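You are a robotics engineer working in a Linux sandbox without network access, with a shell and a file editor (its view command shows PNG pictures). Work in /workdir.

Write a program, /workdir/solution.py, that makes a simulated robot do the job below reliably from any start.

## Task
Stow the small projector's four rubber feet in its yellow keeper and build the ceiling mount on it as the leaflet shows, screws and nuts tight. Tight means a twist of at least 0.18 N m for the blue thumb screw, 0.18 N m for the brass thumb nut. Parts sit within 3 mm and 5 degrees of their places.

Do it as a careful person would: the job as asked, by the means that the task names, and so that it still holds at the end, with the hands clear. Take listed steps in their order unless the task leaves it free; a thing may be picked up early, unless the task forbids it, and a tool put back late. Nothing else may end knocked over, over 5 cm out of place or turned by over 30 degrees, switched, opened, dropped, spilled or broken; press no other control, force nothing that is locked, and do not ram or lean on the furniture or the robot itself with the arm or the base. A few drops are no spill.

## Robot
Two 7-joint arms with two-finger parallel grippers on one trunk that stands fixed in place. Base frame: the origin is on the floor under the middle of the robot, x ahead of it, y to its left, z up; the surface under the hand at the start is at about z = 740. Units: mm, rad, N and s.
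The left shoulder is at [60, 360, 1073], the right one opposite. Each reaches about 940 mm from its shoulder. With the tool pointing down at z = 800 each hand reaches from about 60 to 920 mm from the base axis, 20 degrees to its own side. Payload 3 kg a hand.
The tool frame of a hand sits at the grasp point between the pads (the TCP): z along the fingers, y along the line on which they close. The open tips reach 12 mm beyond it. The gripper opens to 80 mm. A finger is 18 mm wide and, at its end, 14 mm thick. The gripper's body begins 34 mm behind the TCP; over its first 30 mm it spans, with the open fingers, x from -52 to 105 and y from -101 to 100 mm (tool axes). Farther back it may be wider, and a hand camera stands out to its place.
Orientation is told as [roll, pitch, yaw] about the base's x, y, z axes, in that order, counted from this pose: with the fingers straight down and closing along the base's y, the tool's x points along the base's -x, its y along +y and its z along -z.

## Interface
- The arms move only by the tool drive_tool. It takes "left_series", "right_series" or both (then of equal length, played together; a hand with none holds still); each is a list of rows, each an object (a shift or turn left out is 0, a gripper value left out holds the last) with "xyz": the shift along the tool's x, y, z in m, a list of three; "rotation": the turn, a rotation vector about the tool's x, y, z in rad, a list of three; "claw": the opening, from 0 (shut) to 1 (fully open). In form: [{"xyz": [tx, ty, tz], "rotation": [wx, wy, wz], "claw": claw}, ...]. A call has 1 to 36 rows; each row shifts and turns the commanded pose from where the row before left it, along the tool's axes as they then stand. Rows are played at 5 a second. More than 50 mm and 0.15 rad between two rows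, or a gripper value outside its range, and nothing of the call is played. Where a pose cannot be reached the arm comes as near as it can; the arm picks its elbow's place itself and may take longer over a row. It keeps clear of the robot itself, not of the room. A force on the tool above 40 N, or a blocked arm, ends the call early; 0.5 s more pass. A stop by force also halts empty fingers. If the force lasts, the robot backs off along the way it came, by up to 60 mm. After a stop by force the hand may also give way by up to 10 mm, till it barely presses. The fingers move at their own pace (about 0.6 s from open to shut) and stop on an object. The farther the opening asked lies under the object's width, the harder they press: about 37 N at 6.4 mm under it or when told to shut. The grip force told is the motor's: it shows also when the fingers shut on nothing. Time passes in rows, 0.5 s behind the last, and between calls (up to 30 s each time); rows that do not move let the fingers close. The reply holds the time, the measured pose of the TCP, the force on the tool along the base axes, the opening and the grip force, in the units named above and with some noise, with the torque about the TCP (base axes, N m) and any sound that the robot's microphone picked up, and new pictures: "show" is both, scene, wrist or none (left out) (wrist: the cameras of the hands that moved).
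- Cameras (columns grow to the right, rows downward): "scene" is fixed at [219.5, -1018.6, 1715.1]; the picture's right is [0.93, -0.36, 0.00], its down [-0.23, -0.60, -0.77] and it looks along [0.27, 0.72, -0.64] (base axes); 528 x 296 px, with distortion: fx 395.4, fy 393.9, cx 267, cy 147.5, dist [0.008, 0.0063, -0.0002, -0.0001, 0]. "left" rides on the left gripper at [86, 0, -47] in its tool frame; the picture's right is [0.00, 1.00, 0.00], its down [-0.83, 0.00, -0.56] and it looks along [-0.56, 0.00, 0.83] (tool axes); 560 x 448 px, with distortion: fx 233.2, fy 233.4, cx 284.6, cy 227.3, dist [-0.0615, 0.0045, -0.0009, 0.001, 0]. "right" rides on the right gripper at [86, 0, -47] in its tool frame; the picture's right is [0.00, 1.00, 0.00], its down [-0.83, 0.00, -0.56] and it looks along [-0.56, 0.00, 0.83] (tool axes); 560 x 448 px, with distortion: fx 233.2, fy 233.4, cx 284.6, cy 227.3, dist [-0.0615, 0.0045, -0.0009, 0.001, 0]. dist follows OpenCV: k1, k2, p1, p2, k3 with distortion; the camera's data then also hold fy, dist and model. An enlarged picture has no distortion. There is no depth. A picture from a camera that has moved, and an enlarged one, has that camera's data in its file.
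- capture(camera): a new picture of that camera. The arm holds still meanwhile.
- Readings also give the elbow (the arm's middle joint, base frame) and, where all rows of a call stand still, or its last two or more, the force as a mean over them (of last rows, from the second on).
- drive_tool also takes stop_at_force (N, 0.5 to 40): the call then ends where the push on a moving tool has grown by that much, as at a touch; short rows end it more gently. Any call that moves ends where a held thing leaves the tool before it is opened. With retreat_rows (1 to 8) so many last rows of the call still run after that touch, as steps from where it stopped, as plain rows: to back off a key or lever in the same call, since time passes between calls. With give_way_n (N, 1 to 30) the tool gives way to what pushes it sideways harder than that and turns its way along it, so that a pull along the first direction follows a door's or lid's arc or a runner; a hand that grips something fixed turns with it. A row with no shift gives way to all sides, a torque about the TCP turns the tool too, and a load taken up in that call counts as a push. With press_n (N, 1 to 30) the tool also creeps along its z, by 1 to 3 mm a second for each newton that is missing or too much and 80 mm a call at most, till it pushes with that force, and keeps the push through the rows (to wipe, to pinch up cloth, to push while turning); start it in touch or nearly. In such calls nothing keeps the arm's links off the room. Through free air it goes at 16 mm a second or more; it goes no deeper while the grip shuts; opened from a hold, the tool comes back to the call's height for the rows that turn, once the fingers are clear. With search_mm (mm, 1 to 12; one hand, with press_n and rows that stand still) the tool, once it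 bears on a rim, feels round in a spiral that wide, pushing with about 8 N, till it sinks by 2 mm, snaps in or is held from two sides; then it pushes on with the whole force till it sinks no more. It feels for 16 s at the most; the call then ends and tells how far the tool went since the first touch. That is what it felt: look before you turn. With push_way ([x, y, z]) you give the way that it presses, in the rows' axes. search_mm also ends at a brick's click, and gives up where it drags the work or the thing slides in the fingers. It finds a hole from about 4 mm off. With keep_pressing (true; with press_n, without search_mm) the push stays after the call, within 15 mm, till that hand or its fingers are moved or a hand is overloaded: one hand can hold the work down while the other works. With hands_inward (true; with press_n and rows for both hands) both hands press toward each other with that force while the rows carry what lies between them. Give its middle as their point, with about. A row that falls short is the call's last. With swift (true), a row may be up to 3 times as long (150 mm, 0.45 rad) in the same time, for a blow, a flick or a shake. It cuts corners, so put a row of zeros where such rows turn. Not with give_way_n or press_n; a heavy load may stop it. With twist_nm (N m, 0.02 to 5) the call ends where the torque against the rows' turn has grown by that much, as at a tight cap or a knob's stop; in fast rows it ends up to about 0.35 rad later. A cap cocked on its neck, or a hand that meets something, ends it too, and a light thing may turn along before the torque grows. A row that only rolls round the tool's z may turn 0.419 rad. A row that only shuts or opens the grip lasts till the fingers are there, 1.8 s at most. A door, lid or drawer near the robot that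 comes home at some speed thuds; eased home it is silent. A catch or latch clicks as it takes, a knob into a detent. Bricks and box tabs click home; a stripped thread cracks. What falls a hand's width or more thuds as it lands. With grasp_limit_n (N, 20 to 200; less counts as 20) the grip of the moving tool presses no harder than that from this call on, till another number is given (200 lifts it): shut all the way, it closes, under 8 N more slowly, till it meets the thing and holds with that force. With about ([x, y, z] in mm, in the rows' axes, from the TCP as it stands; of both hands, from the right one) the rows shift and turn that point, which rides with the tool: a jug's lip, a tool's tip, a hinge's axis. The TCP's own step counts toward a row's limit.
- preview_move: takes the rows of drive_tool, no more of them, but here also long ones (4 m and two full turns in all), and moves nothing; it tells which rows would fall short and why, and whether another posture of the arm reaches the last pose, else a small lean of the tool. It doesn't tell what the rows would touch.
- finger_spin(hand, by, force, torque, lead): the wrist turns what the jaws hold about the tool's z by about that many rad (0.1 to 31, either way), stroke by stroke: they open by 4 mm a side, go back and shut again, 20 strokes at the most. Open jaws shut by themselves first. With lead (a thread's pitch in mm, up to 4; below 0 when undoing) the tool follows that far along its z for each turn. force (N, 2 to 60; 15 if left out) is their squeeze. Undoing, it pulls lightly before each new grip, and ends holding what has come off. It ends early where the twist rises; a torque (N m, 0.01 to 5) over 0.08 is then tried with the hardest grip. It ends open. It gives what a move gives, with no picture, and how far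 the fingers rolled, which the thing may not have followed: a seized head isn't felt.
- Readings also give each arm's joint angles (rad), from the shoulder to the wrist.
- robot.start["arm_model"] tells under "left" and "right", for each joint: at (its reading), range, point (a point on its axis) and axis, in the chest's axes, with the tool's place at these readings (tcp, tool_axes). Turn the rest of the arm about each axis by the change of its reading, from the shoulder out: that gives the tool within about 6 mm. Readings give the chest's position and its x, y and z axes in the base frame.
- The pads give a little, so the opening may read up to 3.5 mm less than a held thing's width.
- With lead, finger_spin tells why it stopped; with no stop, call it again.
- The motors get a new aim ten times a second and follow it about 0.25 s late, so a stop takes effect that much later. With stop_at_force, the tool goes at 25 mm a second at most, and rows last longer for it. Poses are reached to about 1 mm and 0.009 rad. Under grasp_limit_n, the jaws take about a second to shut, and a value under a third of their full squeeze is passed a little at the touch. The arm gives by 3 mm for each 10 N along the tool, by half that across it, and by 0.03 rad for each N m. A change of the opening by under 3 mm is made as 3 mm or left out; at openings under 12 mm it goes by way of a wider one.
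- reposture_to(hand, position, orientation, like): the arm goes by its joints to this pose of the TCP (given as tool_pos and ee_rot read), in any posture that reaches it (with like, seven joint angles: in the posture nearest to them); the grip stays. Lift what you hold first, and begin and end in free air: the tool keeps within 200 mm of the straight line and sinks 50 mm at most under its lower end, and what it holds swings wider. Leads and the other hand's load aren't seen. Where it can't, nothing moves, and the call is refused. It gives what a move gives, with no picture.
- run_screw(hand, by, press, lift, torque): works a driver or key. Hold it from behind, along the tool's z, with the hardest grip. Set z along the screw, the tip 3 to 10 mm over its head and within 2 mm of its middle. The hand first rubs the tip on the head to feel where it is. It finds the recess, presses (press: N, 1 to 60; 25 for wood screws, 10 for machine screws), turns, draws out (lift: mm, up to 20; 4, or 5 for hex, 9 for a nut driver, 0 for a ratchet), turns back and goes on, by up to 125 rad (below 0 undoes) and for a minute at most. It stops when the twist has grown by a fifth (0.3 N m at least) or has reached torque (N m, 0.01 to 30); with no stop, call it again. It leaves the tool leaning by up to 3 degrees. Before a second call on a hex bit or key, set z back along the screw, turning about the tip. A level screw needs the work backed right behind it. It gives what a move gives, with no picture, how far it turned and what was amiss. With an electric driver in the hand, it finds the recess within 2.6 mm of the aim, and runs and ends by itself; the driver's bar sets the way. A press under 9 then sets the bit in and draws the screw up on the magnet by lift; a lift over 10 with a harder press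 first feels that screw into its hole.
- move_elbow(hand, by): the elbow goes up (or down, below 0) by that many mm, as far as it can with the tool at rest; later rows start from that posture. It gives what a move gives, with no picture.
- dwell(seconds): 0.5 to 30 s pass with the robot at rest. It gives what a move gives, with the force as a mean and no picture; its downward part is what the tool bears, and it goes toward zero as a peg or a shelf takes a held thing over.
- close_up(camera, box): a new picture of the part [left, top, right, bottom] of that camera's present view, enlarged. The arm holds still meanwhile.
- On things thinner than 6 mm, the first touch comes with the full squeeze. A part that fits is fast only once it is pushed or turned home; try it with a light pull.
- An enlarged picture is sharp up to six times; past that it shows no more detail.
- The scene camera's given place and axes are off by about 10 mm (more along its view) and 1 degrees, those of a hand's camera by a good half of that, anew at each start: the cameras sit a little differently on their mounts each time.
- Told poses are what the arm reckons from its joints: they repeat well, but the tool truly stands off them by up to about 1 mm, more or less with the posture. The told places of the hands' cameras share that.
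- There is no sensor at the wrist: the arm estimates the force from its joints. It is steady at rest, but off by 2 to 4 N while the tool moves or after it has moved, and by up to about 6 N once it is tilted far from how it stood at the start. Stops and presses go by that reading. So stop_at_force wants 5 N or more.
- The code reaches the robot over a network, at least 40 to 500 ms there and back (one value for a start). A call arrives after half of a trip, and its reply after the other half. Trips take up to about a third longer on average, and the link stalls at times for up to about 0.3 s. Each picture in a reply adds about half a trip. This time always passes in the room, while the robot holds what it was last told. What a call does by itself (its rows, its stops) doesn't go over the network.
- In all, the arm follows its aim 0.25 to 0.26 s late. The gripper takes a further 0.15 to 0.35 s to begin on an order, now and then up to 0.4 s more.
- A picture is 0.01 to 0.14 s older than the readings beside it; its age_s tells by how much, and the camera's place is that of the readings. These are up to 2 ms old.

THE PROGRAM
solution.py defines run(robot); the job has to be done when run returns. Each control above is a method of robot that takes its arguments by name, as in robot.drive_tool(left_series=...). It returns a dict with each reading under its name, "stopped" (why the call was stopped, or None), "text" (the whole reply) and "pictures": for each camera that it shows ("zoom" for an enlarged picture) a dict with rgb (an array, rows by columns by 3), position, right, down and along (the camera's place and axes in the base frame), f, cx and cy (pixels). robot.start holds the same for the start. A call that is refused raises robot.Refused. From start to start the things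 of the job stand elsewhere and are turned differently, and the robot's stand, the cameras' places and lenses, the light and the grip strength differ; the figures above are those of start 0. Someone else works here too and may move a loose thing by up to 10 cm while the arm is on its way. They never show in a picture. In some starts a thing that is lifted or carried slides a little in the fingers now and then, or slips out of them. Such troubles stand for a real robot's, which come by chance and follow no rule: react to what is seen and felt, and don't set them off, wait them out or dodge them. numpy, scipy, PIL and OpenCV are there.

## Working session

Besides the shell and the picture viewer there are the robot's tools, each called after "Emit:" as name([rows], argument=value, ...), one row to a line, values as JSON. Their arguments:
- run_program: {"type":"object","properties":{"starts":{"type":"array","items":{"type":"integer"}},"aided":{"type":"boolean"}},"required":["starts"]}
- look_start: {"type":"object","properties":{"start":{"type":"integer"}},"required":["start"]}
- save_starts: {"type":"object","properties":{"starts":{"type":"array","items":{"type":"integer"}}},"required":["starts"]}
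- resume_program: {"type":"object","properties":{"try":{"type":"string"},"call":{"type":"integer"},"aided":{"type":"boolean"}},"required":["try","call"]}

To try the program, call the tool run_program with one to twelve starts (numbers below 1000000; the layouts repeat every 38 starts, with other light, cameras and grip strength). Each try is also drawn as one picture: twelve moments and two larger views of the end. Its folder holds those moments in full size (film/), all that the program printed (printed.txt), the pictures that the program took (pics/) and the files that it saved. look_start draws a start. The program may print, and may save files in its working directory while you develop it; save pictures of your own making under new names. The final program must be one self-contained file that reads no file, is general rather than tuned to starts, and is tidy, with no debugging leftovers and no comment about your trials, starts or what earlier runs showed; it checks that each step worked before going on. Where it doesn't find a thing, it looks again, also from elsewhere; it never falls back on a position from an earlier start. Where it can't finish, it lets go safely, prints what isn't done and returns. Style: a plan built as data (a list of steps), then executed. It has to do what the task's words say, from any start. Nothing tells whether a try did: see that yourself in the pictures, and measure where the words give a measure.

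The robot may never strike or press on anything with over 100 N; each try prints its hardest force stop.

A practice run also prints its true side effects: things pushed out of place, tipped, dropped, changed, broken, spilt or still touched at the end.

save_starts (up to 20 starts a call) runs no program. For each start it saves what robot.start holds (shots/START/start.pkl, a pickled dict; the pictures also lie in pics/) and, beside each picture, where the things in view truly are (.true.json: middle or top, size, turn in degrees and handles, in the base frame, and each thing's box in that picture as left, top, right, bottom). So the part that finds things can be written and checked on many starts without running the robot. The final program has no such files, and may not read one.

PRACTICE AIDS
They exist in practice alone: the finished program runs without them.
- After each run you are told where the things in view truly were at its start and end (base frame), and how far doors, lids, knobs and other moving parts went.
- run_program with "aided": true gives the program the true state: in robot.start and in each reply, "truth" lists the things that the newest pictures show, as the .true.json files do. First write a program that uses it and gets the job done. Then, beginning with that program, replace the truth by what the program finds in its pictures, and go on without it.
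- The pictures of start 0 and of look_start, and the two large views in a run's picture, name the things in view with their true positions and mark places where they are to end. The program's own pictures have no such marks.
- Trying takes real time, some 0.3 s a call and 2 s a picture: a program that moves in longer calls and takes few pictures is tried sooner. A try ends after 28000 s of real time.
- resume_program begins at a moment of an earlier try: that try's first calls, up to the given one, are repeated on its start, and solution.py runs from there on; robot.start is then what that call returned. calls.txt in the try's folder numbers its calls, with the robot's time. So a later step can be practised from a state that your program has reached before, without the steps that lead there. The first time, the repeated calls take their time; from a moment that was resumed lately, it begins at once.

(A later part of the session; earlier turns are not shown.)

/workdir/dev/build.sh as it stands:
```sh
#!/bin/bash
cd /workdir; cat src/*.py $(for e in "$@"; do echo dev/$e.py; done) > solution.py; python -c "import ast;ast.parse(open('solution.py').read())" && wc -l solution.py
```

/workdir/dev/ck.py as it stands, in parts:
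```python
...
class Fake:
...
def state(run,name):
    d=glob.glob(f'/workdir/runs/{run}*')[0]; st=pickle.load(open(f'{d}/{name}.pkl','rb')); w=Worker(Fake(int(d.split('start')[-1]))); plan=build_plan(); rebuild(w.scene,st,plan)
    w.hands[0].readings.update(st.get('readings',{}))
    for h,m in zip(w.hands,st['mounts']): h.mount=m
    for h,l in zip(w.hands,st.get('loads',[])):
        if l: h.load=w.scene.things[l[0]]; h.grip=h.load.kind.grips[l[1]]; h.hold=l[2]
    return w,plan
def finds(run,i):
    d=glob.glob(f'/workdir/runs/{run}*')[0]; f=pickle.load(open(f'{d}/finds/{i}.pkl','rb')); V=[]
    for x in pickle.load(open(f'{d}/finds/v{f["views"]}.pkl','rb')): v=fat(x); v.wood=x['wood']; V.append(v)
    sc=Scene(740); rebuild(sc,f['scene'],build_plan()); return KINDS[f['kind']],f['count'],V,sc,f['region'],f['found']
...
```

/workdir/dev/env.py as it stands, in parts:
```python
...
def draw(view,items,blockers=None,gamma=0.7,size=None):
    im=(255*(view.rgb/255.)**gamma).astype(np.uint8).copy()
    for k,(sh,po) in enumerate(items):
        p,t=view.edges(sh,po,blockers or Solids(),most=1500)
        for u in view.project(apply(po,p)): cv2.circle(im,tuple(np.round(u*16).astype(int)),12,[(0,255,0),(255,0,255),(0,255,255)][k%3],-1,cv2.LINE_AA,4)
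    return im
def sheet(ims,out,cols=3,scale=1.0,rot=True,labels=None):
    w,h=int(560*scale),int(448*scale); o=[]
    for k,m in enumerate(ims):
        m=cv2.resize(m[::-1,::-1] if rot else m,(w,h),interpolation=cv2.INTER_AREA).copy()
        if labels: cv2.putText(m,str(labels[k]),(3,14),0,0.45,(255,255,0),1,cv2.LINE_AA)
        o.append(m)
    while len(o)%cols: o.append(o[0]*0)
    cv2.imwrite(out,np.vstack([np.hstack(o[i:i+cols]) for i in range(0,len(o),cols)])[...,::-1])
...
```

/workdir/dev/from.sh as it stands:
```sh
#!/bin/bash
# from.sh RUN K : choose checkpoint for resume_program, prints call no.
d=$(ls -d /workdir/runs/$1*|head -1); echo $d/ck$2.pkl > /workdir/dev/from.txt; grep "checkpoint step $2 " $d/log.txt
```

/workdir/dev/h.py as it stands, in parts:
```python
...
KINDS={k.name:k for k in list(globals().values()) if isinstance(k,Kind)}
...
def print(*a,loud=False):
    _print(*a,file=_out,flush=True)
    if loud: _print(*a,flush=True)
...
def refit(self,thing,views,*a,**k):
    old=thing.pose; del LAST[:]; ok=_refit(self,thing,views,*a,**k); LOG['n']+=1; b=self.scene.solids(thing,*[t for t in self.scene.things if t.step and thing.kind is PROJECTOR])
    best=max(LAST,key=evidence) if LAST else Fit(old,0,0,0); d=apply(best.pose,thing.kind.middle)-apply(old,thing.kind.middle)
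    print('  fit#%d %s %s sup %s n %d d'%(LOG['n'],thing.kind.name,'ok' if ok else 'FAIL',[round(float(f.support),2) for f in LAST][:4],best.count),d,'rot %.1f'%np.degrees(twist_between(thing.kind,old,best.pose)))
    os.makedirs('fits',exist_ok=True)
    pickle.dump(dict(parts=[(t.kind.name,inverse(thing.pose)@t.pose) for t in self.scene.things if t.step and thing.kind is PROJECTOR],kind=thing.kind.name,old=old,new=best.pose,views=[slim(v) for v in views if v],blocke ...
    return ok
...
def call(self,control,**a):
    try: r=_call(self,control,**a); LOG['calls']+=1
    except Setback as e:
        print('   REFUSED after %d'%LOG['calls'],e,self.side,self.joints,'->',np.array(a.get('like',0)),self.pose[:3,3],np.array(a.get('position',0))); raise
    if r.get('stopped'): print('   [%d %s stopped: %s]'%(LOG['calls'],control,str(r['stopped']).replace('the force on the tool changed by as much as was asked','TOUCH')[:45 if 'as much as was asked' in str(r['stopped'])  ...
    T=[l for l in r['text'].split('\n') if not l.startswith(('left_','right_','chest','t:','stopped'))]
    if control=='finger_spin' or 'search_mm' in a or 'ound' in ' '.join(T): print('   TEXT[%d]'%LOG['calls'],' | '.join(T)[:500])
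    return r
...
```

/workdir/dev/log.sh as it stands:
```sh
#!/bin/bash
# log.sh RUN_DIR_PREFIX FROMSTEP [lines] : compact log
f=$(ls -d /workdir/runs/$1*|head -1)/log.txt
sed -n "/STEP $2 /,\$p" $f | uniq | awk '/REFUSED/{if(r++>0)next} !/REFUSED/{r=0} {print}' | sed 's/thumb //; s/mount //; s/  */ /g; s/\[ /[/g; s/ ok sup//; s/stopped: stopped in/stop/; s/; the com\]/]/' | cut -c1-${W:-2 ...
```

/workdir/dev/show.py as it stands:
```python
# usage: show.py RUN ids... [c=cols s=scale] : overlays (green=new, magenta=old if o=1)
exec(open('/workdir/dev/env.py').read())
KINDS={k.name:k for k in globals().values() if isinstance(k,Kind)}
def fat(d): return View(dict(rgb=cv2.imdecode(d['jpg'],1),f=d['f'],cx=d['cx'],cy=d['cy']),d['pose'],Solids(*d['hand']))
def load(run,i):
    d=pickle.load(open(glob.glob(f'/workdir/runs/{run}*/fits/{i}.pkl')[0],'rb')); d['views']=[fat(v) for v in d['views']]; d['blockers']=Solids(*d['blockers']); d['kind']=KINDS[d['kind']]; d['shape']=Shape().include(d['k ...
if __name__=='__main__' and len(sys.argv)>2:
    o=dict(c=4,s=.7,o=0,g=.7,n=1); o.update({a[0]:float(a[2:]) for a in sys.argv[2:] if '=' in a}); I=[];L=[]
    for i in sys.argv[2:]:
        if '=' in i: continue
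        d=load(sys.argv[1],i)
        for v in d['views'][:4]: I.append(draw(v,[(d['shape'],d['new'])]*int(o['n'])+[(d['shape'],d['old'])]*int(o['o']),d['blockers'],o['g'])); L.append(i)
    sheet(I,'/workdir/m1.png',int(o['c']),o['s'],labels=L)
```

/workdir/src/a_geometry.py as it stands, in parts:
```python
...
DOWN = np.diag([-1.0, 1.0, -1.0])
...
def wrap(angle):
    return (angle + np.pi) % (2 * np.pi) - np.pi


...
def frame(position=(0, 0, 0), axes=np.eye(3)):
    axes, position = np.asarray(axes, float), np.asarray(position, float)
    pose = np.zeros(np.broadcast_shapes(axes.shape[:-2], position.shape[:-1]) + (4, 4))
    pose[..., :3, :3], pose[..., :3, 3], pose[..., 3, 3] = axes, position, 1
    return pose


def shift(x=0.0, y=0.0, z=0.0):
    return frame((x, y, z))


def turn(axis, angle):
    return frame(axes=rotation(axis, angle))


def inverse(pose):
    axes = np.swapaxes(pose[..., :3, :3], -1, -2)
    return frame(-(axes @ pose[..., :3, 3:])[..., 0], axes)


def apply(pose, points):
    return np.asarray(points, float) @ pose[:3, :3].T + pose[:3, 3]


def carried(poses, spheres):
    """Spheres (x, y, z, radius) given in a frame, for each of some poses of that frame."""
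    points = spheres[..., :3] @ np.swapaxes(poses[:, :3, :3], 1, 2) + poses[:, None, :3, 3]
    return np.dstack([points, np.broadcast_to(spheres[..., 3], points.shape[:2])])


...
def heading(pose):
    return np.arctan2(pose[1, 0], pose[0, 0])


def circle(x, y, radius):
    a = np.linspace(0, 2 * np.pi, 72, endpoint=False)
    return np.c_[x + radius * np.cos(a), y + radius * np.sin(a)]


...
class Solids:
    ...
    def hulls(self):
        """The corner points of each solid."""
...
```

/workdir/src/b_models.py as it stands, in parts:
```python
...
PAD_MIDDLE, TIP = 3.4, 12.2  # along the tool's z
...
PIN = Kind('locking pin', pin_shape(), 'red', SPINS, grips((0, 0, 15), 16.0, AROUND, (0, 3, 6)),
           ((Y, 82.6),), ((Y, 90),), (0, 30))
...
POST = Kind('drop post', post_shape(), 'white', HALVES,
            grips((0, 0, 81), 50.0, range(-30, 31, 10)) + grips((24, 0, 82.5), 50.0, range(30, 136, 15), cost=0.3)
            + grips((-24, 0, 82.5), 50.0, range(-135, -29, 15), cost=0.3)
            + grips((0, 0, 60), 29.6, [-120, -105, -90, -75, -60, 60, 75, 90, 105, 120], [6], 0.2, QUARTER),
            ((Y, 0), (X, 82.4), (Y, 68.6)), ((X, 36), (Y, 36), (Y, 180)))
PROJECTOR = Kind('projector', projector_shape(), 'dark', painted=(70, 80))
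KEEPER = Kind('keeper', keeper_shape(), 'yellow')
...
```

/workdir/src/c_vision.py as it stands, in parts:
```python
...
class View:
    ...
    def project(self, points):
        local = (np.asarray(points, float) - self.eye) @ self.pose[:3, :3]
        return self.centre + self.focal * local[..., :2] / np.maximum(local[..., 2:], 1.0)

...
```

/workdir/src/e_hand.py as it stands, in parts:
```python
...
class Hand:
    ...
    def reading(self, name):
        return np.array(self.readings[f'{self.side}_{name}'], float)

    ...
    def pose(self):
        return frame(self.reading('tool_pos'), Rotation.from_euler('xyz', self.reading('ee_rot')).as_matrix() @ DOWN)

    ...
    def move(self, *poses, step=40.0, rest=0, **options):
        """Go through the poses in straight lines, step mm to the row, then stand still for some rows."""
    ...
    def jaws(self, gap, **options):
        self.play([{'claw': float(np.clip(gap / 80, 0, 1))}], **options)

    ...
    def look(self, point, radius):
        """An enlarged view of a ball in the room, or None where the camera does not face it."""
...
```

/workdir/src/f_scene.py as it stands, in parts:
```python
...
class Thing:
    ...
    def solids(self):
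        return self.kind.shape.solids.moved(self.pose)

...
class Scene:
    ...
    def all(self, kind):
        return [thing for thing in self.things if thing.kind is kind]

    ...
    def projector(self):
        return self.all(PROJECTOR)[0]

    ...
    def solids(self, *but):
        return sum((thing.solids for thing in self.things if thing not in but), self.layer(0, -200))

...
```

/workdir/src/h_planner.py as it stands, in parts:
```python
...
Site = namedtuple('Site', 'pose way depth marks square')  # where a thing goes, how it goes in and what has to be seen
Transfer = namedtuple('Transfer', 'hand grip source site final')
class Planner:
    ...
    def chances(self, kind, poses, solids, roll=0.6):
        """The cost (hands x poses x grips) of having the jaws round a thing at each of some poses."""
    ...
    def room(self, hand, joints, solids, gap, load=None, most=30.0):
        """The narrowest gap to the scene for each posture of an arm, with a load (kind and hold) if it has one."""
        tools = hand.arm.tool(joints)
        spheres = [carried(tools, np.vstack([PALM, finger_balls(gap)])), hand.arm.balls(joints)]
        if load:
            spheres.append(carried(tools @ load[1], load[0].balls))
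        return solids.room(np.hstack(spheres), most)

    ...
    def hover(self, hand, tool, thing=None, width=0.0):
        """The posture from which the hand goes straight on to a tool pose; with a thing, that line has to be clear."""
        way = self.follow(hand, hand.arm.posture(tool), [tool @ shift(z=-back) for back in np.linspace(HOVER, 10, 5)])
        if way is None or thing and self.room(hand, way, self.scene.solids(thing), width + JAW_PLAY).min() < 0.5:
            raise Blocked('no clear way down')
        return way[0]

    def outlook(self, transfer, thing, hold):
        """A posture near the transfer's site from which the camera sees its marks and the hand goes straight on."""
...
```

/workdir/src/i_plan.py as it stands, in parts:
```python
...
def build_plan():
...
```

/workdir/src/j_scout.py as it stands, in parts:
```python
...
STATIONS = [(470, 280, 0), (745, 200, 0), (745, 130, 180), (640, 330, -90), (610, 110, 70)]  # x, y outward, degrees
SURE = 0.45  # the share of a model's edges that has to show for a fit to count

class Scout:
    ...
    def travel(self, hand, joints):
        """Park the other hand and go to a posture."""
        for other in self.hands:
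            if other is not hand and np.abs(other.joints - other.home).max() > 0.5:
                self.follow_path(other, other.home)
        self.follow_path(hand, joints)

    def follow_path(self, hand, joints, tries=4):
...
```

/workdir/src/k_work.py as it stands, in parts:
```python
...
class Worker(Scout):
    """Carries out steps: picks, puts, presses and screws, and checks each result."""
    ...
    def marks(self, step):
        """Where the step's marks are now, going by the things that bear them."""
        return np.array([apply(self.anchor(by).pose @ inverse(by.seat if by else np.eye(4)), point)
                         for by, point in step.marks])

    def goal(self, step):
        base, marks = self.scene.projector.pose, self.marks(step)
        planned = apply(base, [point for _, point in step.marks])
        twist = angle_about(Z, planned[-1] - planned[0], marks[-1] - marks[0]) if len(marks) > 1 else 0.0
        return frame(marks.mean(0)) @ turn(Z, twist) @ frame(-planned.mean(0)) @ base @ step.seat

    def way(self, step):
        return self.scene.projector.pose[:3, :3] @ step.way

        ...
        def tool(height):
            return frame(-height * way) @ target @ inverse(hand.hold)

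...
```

View /workdir/m1.png

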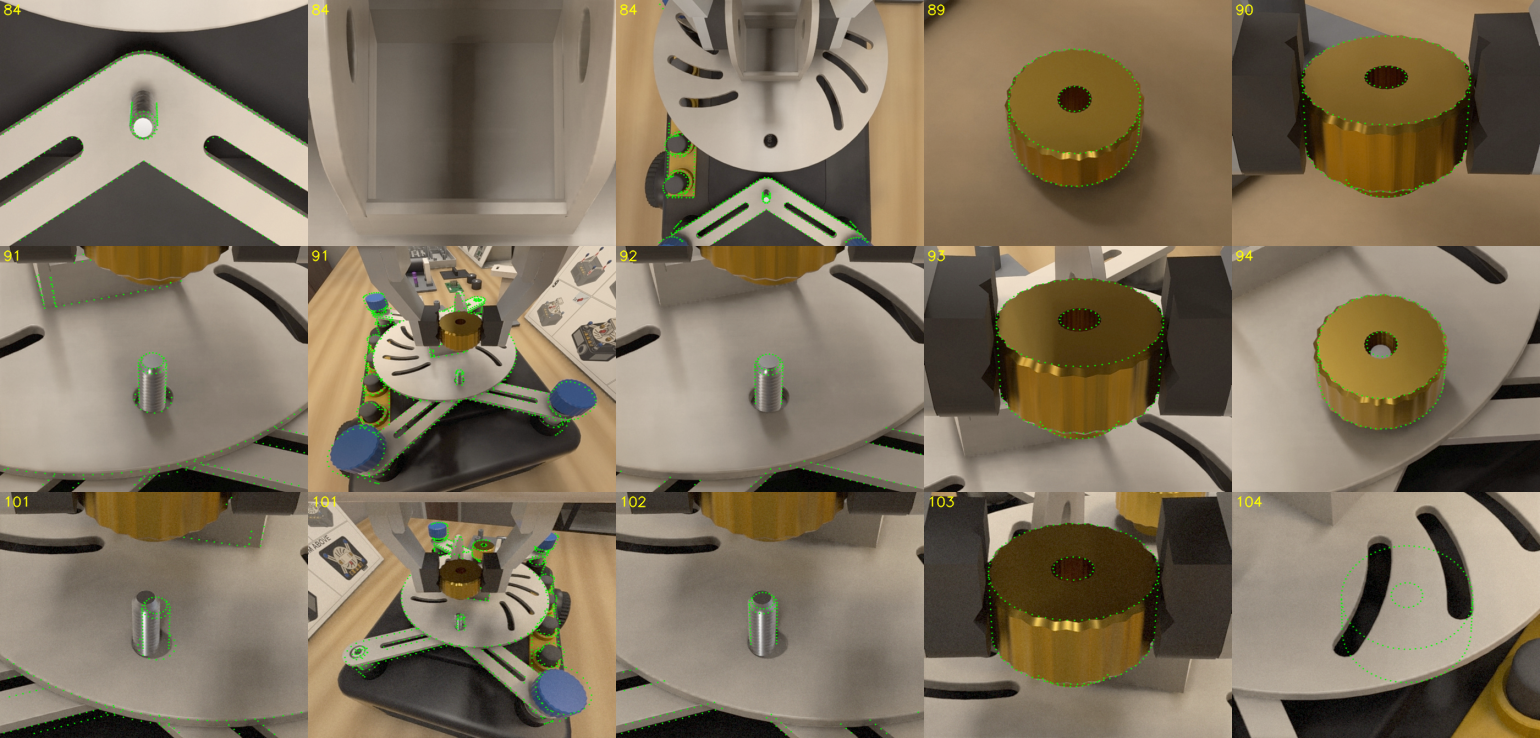

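```bash
cd /workdir && ls runs/021_start1/film; sed -n 630,640p runs/021_start1/calls.txt; python - <<'E'
exec(open('/workdir/dev/ck.py').read())
for i in (103,104):
    d=load('021',i); print(i,d['views'][0].pose[:3,3], d['old'][:3,3])
w,plan=state('021_start1','sb1'); h=w.hands[0]; print(h.pose, h.joints)
k,c,V,sc,reg,found=finds('021',18)
sheet([draw(v,[(PROJECTOR.shape,sc.projector.pose)]) for v in V],'/workdir/m1.png',4,.7)
E
```

```text
00_1017s.png
01_1129s.png
02_1191s.png
03_1255s.png
04_1342s.png
05_1413s.png
06_1413s.png
07_1487s.png
08_1565s.png
09_1652s.png
10_1744s.png
11_1788s.png
630 1060.5 s close_up
631 1061.5 s drive_tool
632 1062.7 s drive_tool
633 1063.8 s drive_tool
634 1128.5 s finger_spin
635 1191.0 s finger_spin
636 1236.8 s finger_spin
637 1238.0 s drive_tool
638 1239.5 s drive_tool
639 1239.6 s close_up
640 1240.8 s dwell
103 [610.21 147.15 955.32] [632.86  61.5  886.52]
104 [592.41 143.09 991.41] [634.54  61.33 862.07]
[[ -0.47   0.88   0.02 632.9 ]
 [  0.88   0.47  -0.02  62.7 ]
 [ -0.03   0.    -1.   940.5 ]
 [  0.     0.     0.     1.  ]] [ 0.28  0.43  0.21  1.84 -0.1   0.85 -0.54]
```

View /workdir/m1.png

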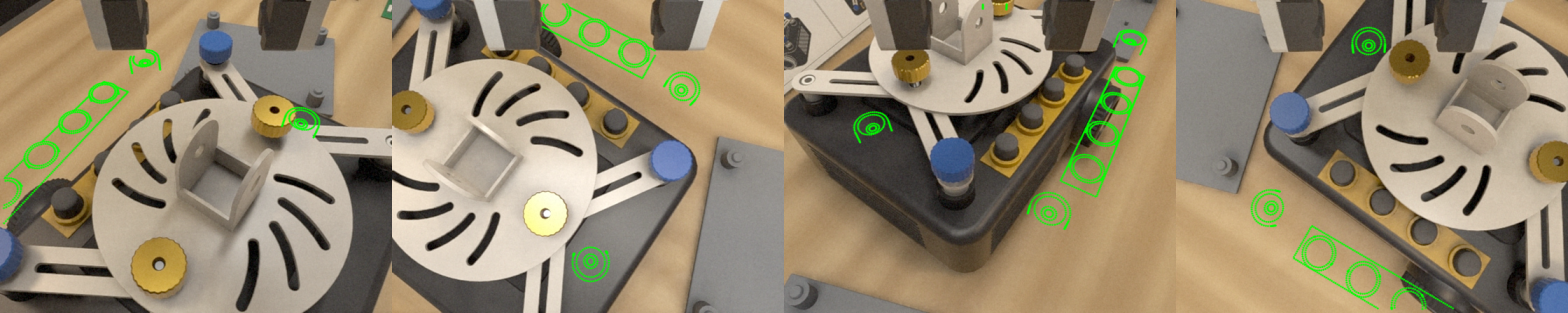

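```bash
cd /workdir
cat > dev/plan.py <<'E'
# offline planner test with perfect execution
exec(open('/workdir/dev/ck.py').read())
def scene(s):
    g=sorted(glob.glob(f'/workdir/runs/0[2-9]*_start{s}/ck0.pkl'))
    if g: return state(g[-1].split('/')[-2],'ck0')
    w=Worker(Fake(s)); plan=build_plan(); T=pickle.load(open(f'/workdir/dev/scenes/{s}.pkl','rb'))
    w.scene.things=[Thing(KINDS[n],p) for n,p in T]; w.scene.table=T[0][1][2,3]; w.scene.free,w.scene.outline=pickle.load(open(f'/workdir/dev/scenes/{s}t.pkl','rb')); return w,plan
def topmap(w,size=.45,extra=()):
    im=np.full((int(800*size),int(1240*size),3),255,np.uint8); px=lambda p:np.round(np.c_[(620-p[:,1])*size,(1050-p[:,0])*size]).astype(np.int32)
    cv2.polylines(im,[px(w.scene.outline)],True,(150,150,150))
    col=dict(white=(0,160,0),dark=(0,0,0),blue=(255,0,0),yellow=(0,170,220),red=(0,0,255),grey=(130,130,130))
    for t in w.scene.things:
        for h in t.solids.hulls(): cv2.polylines(im,[cv2.convexHull(px(h))],True,col[t.kind.colour])
    for h in extra: cv2.polylines(im,[cv2.convexHull(px(h))],True,(255,0,255))
    for y in(360,-360): cv2.circle(im,tuple(px(np.array([[60,y]]))[0].tolist()),int(795*size),(200,200,255))
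    return im
def grid(ims,cols,out='/workdir/m1.png'):
    while len(ims)%cols: ims.append(ims[0]*0+255)
    cv2.imwrite(out,np.vstack([np.hstack(ims[i:i+cols]) for i in range(0,len(ims),cols)]))
E
python - <<'E'
exec(open('/workdir/dev/plan.py').read())
I=[]
for s in [0,1,4,5,9,11,12,13,15,16,21,24,31,32]:
    w,plan=scene(s); im=topmap(w,.33); cv2.putText(im,str(s),(5,20),0,.7,(0,0,0),2); I.append(im)
grid(I,4)
E
```

```text
(no output)
```

View /workdir/m1.png

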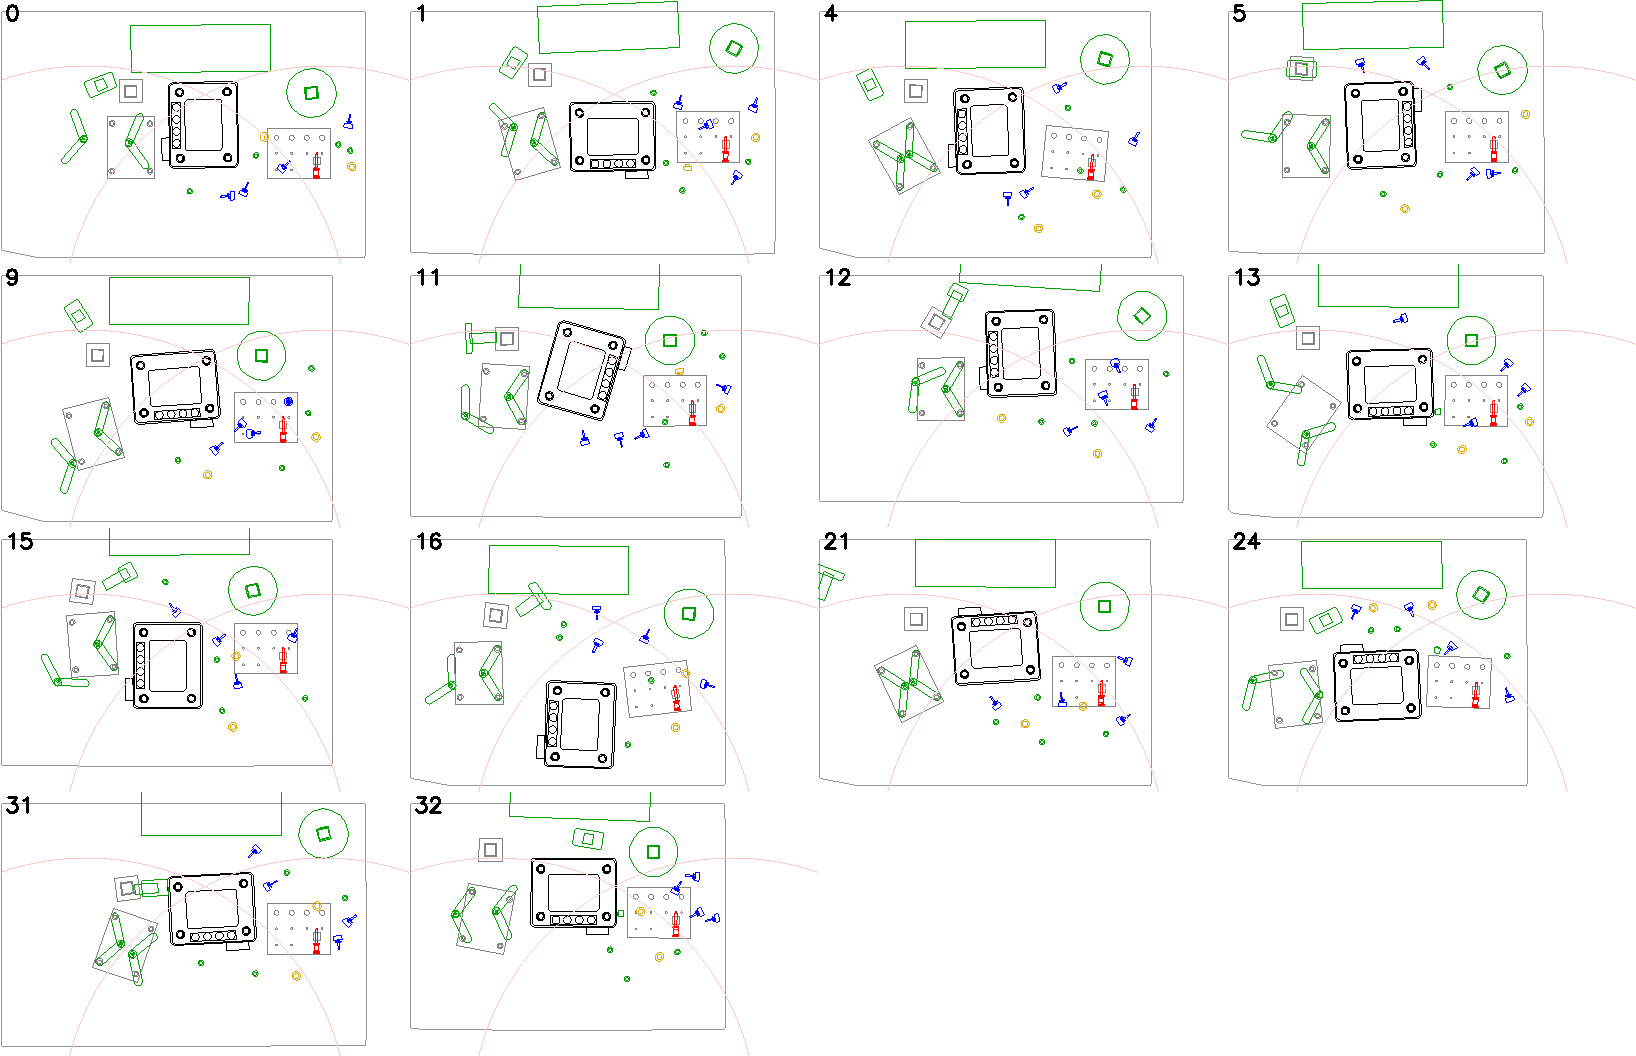

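```bash
cd /workdir
python - <<'E'
exec(open('/workdir/dev/plan.py').read())
w,plan=state('021_start1','ck16'); P=w.planner
post=w.scene.all(POST)[0]; post.pose=w.goal(plan[17]); post.step=plan[17]
step=plan[18]; pin=w.scene.all(PIN)[0]; site=Site(w.goal(step),w.way(step),step.depth,w.marks(step),False); S=w.scene.solids(pin)
print(site.pose, pin.pose)
c=P.chances(PIN,site.pose@PIN.turns,S); c0=P.chances(PIN,pin.pose@PIN.turns,S)
for g,grip in enumerate(PIN.grips):
    if np.isfinite(c[:,:,g].min()):
        k,v=np.unravel_index(c[:,:,g].argmin(),c.shape[:2]); tr=Transfer(w.hands[k],grip,pin.pose,site._replace(pose=site.pose@PIN.turns[v]),True)
        try: P.outlook(tr,pin,inverse(grip.tool)); ok='ok'
        except Blocked as e: ok=e
        print(g,np.degrees(np.arctan2(grip.tool[0,2],-grip.tool[2,2])).round(),grip.cost,c[:,:,g].min(1),c0[:,:,g].min(1),ok)
print(S.room(carried(site.pose[None],PIN.balls),5))
E
```

```text
[[  0.03   0.    -1.   616.  ]
 [ -1.    -0.    -0.03   4.03]
 [ -0.     1.     0.   877.03]
 [  0.     0.     0.     1.  ]] [[  -0.03   -0.     -1.    592.55]
 [  -0.08   -1.      0.   -337.83]
 [  -1.      0.08    0.03  763.09]
 [   0.      0.      0.      1.  ]]
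15 60.0 0.0 [1.03 1.03] [ inf 0.86] ok
16 60.0 0.140625 [0.89 0.89] [inf  1.] ok
17 60.0 0.5625 [1.1  1.11] [ inf 1.42] ok
18 45.0 0.0 [0.76 0.78] [ inf 2.21] ok
19 45.0 0.140625 [0.9  0.91] [ inf 2.31] ok
20 45.0 0.5625 [1.32 1.33] [ inf 2.72] ok
21 30.0 0.0 [1.36 1.39] [inf inf] ok
22 30.0 0.140625 [1.41 1.44] [inf inf] ok
23 30.0 0.5625 [1.77 1.8 ] [inf inf] ok
34 -30.0 0.140625 [2.61 2.77] [inf inf] ok
35 -30.0 0.5625 [2.7  2.87] [inf inf] ok
36 -45.0 0.0 [1.05 1.01] [inf inf] ok
37 -45.0 0.140625 [1.09 1.06] [inf inf] ok
38 -45.0 0.5625 [1.5  1.47] [inf inf] ok
41 -60.0 0.5625 [1.86 1.84] [ inf 1.77] ok
[-0.01]
```

```bash
cd /workdir && cat > dev/x2.py <<'E'
_restore=restore
def restore(robot,plan):
    w,k=_restore(robot,plan)
    return w,17
_bp=build_plan
E
sed -i 's/^SURE = 0.45/SURE = 0.35/' src/j_scout.py; dev/from.sh 021_start1 16; dev/build.sh h x2
```

```text
== checkpoint step 16 call 640 t 1240.8 cpu 2
2003 solution.py
```

Emit:
resume_program(try="021_start1", call=640)

```text
start 1: the program ran to its end; ended at 1300 s after 43 calls; force stops 0; side effects: none; picture: runs/022_start1/film.png
truly, at the start (base frame, mm): small projector middle [627.0, 5.0, 787.0], turned -90.0 degrees; rubber foot middle [565.0, 104.0, 838.0], turned -90.0 degrees; rubber foot middle [709.0, 105.0, 838.0], turned -90.0 degrees; rubber foot middle [566.0, -96.0, 838.0], turned -90.0 degrees; rubber foot middle [710.0, -95.0, 838.0], turned -90.0 degrees; white spacer middle [770.0, -119.0, 749.0], turned -173.0 degrees; white spacer middle [558.0, -157.0, 749.0], turned 108.0 degrees; white spacer middle [476.0, -206.0, 749.0], turned -3.0 degrees; white spacer middle [561.0, -405.0, 749.0], turned -168.0 degrees; mount arm middle [661.0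, 327.0, 762.0], turned 103.0 degrees; mount arm middle [624.0, 222.0, 764.0], turned -74.0 degrees; mount disc middle [904.0, -364.0, 764.0], turned 151.0 degrees; drop post middle [861.0, 305.0, 784.0], turned 146.0 degrees; red locking pin middle [601.0, -337.0, 764.0], turned -90.0 degrees; blue thumb screw middle [735.0, -426.0, 753.0], turned -21.0 degrees; blue thumb screw middle [510.0, -367.0, 753.0], turned 147.0 degrees
truly, at the end (base frame, mm): small projector middle [625.0, 4.0, 787.0], turned -90.0 degrees; rubber foot middle [553.0, 22.0, 831.0], turned -59.0 degrees; rubber foot middle [553.0, 57.0, 831.0], turned -75.0 degrees; rubber foot middle [554.0, -50.0, 831.0], turned -119.0 degrees; rubber foot middle [554.0, -14.0, 831.0], turned -104.0 degrees; white spacer middle [563.0, 103.0, 838.0], turned 0.0 degrees; white spacer middle [706.0, 105.0, 838.0], turned -158.0 degrees; white spacer middle [564.0, -97.0, 838.0], turned 23.0 degrees; mount arm middle [634.0, 82.0, 846.0], turned 91.0 degrees; mount arm middle [636.0, -74.0, 846.0], turned -89.0 degrees; mount disc middle [634.0, 5.0, 872.0], turned 90.0 degrees; drop post middle [634.0, 6.0, 895.0], turned 90.0 degrees; red locking pin middle [623.0, 5.0, 878.0], turned -88.0 degrees; blue thumb screw middle [563.0, 104.0, 846.0], turned 107.0 degrees; blue thumb screw middle [708.0, -95.0, 846.0], turned -90.0 degrees; blue thumb screw middle [564.0, -96.0, 846.0], turned -88.0 degrees
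DONE 1300.4
```

```bash
cd /workdir && W=170 dev/log.sh 022_start1 17 75; python dev/show.py 022 $(grep -o "fit#[0-9]*" runs/022_start1/log.txt | cut -c5- | sed -n '2,3p;6,40p') c=6 s=.45
```

```text
STEP 17 set the drop post in the clevis
 transfer left [860.84 305.57 783.91] -> [634.59 4.54 850.03] True lean [9.97 10. ]
 fit#95 drop post [0.92] n 254 d [0.02 -0.25 0.01] rot 0.1
 gap 49.8
 fit#96 drop post [0.83] n 281 d [0.09 -0.12 0.09] rot 0.2
 fit#97 projector [0.37, 0.41] n 782 d [-0.92 1.92 0.43] rot 0.2
 fit#98 disc [0.38, 0.38] n 384 d [0.19 0.12 0.04] rot 0.0
 fit#99 disc [0.41, 0.41] n 385 d [-0.2 0.06 0.09] rot 0.0
 fit#100 drop post [0.9] n 281 d [-0.12 0.02 0.07] rot 0.2
 lowered: off [0.42 -1.39 0.68] F [-2.5 1.2 4.5]
 fit#101 drop post [0.83] n 235 d [0.15 -0.68 0.03] rot 0.4
 seat: out 0.71 aside 1.98 angle 0.5
== checkpoint step 18 call 661 t 1269.9 cpu 2
STEP 18 push the locking pin in
 transfer right [600.55 -337.86 762.87] -> [615.08 6.18 877.6 ] True lean [28.72 30. ]
 fit#102 locking pin [0.66, 0.67] n 248 d [0.15 0.8 0.74] rot 1.8
 gap 15.8
 fit#103 locking pin [0.57, 0.58] n 307 d [0.07 -0.02 0.15] rot 0.7
 fit#104 projector [0.33, 0.41] n 532 d [-0.44 -0.54 -0.76] rot 0.2
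 fit#105 disc [0.51, 0.51] n 134 d [0.26 -1.12 0.06] rot 0.0
 fit#106 disc [0.49, 0.48] n 44 d [0. 0.45 -0.01] rot 0.0
 fit#107 locking pin [0.69, 0.69] n 308 d [0.04 0.04 0.06] rot 0.1
 [679 drive_tool stop row 20 (right hand): TOUCH; the co]
 lowered: off [-0.25 -0.04 1.06] F [-3.3 -3.5 -1.2]
 fit#108 locking pin [0.75, 0.7] n 114 d [-0.08 -0.4 -0.34] rot 0.2
 seat: out 0.34 aside 0.84 angle 0.2
== checkpoint step 19 call 683 t 1300.4 cpu 3
DONE 1300.4
```

View /workdir/m1.png

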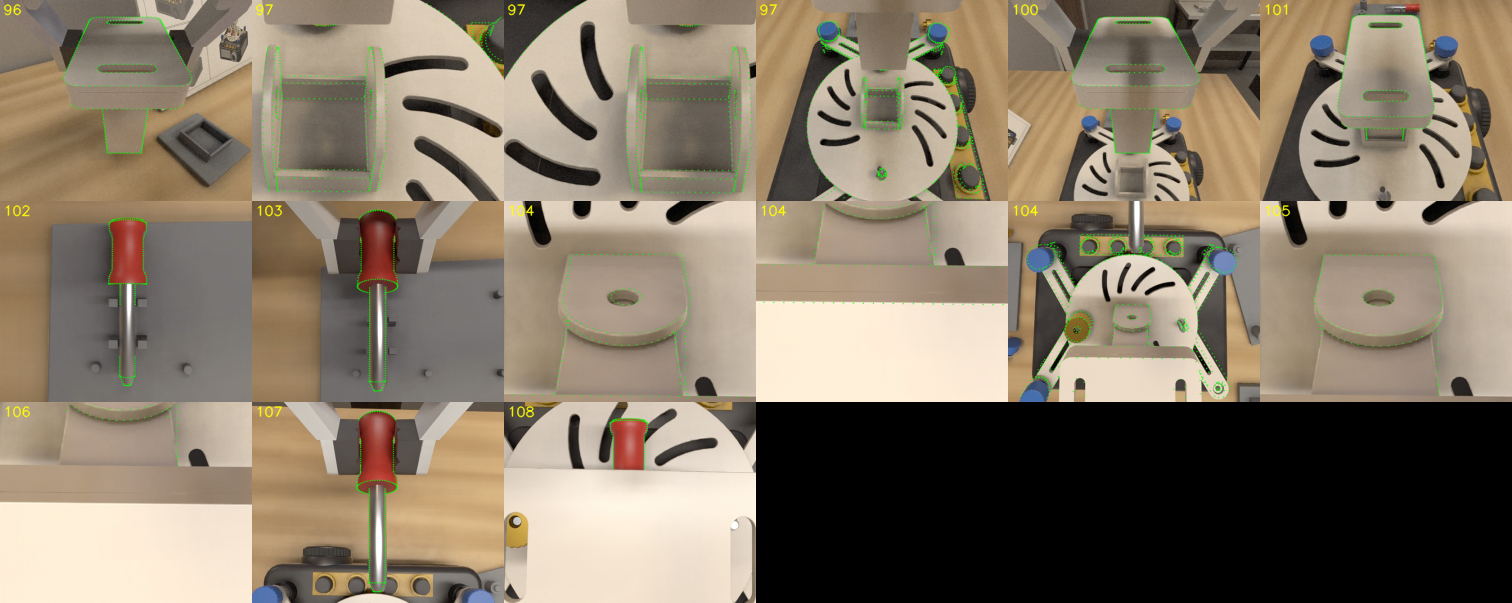

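```bash
cd /workdir; cat > dev/x3.py <<'E'
def run(robot):
    plan=build_plan(); w,k0=restore(robot,plan); P=w.scene.projector; h=w.hands[0]
    tool=P.pose@shift(-100,-72,88)@turn(Z,np.pi/2)@frame(axes=DOWN)@shift(z=-PAD_MIDDLE-2.5)
    if tool[0,0]>0: tool=tool@turn(Z,np.pi)
    w.travel(h,w.planner.hover(h,tool)); h.jaws(36)
    w.refit(P,[h.look(tool[:3,3],40),h.look(P.middle,120)],4,(2,2,.5,.0005,.0005,.005))
    tool=frame(apply(P.pose,(-100,-72,88+5.9)),tool[:3,:3])
    h.move(tool@shift(z=-26),step=25); h.move(tool,step=5,stop_at_force=7); h.jaws(0); print('gap',h.gap,h.reading('ft_force'),loud=True)
    hold=inverse(h.pose)@P.pose
    for d in [(-15,0),(-30,0),(-30,0),(0,-20)]:
        h.move(shift(*d)@h.pose,step=5); h.call('dwell',seconds=.5); f=h.reading('ft_force'); t=h.reading('ft_torque')
        P.pose=h.pose@hold; old=P.pose
        ok=w.refit(P,[h.look(apply(P.pose,KEEPER.middle),90)],8,(4,4,.5,.0005,.0005,.08))
        print(d,'F',f,'T',t,ok,P.pose[:3,3]-old[:3,3],'%.1f'%np.degrees(heading(P.pose)),h.gap,loud=True); hold=inverse(h.pose)@P.pose
    h.jaws(36); h.move(h.pose@shift(z=-70)); w.follow_path(h,h.home)
E
dev/from.sh 017_start1 0; dev/build.sh h x3
```

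```text
== checkpoint step 0 call 251 t 301.3 cpu 67
2013 solution.py
```

Emit:
resume_program(try="017_start1", call=251)

```text
start 1: the program ran to its end; ended at 330 s after 23 calls; force stops 0; side effects: none; picture: runs/023_start1/film.png
truly, at the start (base frame, mm): small projector middle [627.0, 5.0, 787.0], turned -90.0 degrees; rubber foot middle [565.0, 104.0, 838.0], turned -90.0 degrees; rubber foot middle [709.0, 105.0, 838.0], turned -90.0 degrees; rubber foot middle [566.0, -96.0, 838.0], turned -90.0 degrees; rubber foot middle [710.0, -95.0, 838.0], turned -90.0 degrees; white spacer middle [770.0, -119.0, 749.0], turned -173.0 degrees; white spacer middle [558.0, -157.0, 749.0], turned 108.0 degrees; white spacer middle [476.0, -206.0, 749.0], turned -3.0 degrees; white spacer middle [561.0, -405.0, 749.0], turned -168.0 degrees; mount arm middle [661.0, 327.0, 762.0], turned 103.0 degrees; mount arm middle [624.0, 222.0, 764.0], turned -74.0 degrees; mount disc middle [904.0, -364.0, 764.0], turned 151.0 degrees; drop post middle [861.0, 305.0, 784.0], turned 146.0 degrees; red locking pin middle [601.0, -337.0, 764.0], turned -90.0 degrees; blue thumb screw middle [735.0, -426.0, 753.0], turned -21.0 degrees; blue thumb screw middle [510.0, -367.0, 753.0], turned 147.0 degrees
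truly, at the end (base frame, mm): small projector middle [586.0, 14.0, 787.0], turned -71.0 degrees; rubber foot middle [495.0, 89.0, 838.0], turned -71.0 degrees; rubber foot middle [632.0, 136.0, 838.0], turned -71.0 degrees; rubber foot middle [561.0, -100.0, 838.0], turned -71.0 degrees; rubber foot middle [697.0, -53.0, 838.0], turned -71.0 degrees; white spacer middle [770.0, -119.0, 749.0], turned -173.0 degrees; white spacer middle [558.0, -157.0, 749.0], turned 108.0 degrees; white spacer middle [476.0, -206.0, 749.0], turned -3.0 degrees; white spacer middle [561.0, -405.0, 749.0], turned -168.0 degrees; mount arm middle [661.0, 327.0, 762.0], turned 103.0 degrees; mount arm middle [624.0, 222.0, 764.0], turned -74.0 degrees; mount disc middle [904.0, -364.0, 764.0], turned 151.0 degrees; drop post middle [861.0, 305.0, 784.0], turned 146.0 degrees; red locking pin middle [601.0, -337.0, 764.0], turned -90.0 degrees; blue thumb screw middle [735.0, -426.0, 753.0], turned -21.0 degrees; blue thumb screw middle [510.0, -367.0, 753.0], turned 147.0 degrees
gap 25.6 [-1.8  0.   1.8]
(-15, 0) F [ 8.9 -1.2  0.1] T [ 0.08 -0.11  0.15] True [4.45 2.53 0.01] -87.3 25.4
(-30, 0) F [10.1 -3.9  0.8] T [-0.01 -0.03 -0.02] True [ 6.64 -0.19  0.13] -87.3 25.2
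(-30, 0) F [ 9.2 -4.4  1.9] T [-0.16  0.06 -0.11] False [0. 0. 0.] -87.7 24.5
(0, -20) F [-6.4 10.1  6.3] T [ 0.13 -0.05  0.43] False [0. 0. 0.] -86.8 24.2
```

```bash
cd /workdir; python - <<'E'
exec(open('/workdir/dev/ck.py').read())
def ortho(v,T,half=80,res=4):
    g=np.arange(-half*res,half*res)/res; xx,yy=np.meshgrid(g,g); p=v.project(apply(T,np.stack([xx,yy,0*xx],-1).reshape(-1,3))).reshape(len(g),len(g),2).astype(np.float32)
    return cv2.remap(v.rgb,p,None,cv2.INTER_LINEAR)
I=[]
for r,i,k in (('021',82,0),('021',88,0),('022',97,2)):
    d=load(r,i); T=d['new']
    if d['kind'] is PROJECTOR: T=T@[t for n,t in d['parts'] if 'disc' in n][0]
    im=ortho(d['views'][k],T,res=3); I.append(im)
    if i!=82:
        m=(im.mean(-1)<90).astype(np.uint8); m[np.hypot(*(np.indices(m.shape)/3-80))>72]=0
        n,l,st,c=cv2.connectedComponentsWithStats(m)
        for j in range(1,n):
            if st[j,4]>500:
                p=np.argwhere(l==j)[:,::-1]/3-80; r=np.hypot(*p.T); a0=np.arctan2(*p.mean(0)[::-1]); a=np.degrees(a0+wrap(np.arctan2(p[:,1],p[:,0])-a0))
                print(i,'r %.1f %.1f'%(r.min(),r.max()),'area %.0f'%(st[j,4]/9),[round(float(a[np.abs(r-x)<.7].mean()),1) for x in (38,44,50,56,62) if (np.abs(r-x)<.7).any()])
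cv2.imwrite('m1.png',np.hstack(I)[...,::-1])
E
```

```text
88 r 33.1 65.6 area 209 [-68.1, -72.3, -76.7, -81.0, -85.2]
88 r 33.3 65.6 area 204 [-93.8, -98.3, -102.6, -107.0, -111.3]
88 r 33.1 65.7 area 212 [-42.0, -46.4, -50.7, -55.1, -59.1]
88 r 33.3 65.6 area 204 [-120.1, -124.4, -128.6, -133.0, -137.3]
88 r 0.0 35.7 area 395 []
88 r 46.3 60.3 area 62 [-0.8, 0.3]
88 r 33.3 65.9 area 211 [138.0, 133.8, 129.3, 125.0, 120.9]
88 r 33.1 65.9 area 216 [60.1, 55.8, 51.4, 47.1, 42.8]
88 r 33.3 65.9 area 212 [111.9, 107.9, 103.4, 99.2, 95.0]
88 r 33.3 65.8 area 210 [86.4, 81.8, 77.4, 73.2, 69.0]
97 r 33.6 66.2 area 208 [-68.6, -72.7, -77.0, -81.3, -85.6]
97 r 33.7 66.2 area 211 [-93.8, -98.4, -102.7, -107.0, -111.4]
97 r 35.1 66.1 area 188 [-44.5, -47.0, -51.4, -55.5, -59.8]
97 r 33.4 65.9 area 211 [-119.9, -124.3, -128.7, -133.1, -137.4]
97 r 43.3 72.0 area 861 [1.7, 0.1, -9.8, -8.2]
97 r 0.0 30.6 area 1410 []
97 r 49.7 60.0 area 65 [177.6, 179.4]
97 r 32.8 65.5 area 214 [136.9, 132.4, 128.2, 123.9, 119.7]
97 r 32.9 65.5 area 205 [58.6, 54.3, 49.9, 45.6, 41.5]
97 r 32.7 65.7 area 213 [110.8, 106.4, 102.1, 97.9, 93.6]
97 r 32.7 65.4 area 208 [84.8, 80.4, 76.1, 71.8, 67.6]
```

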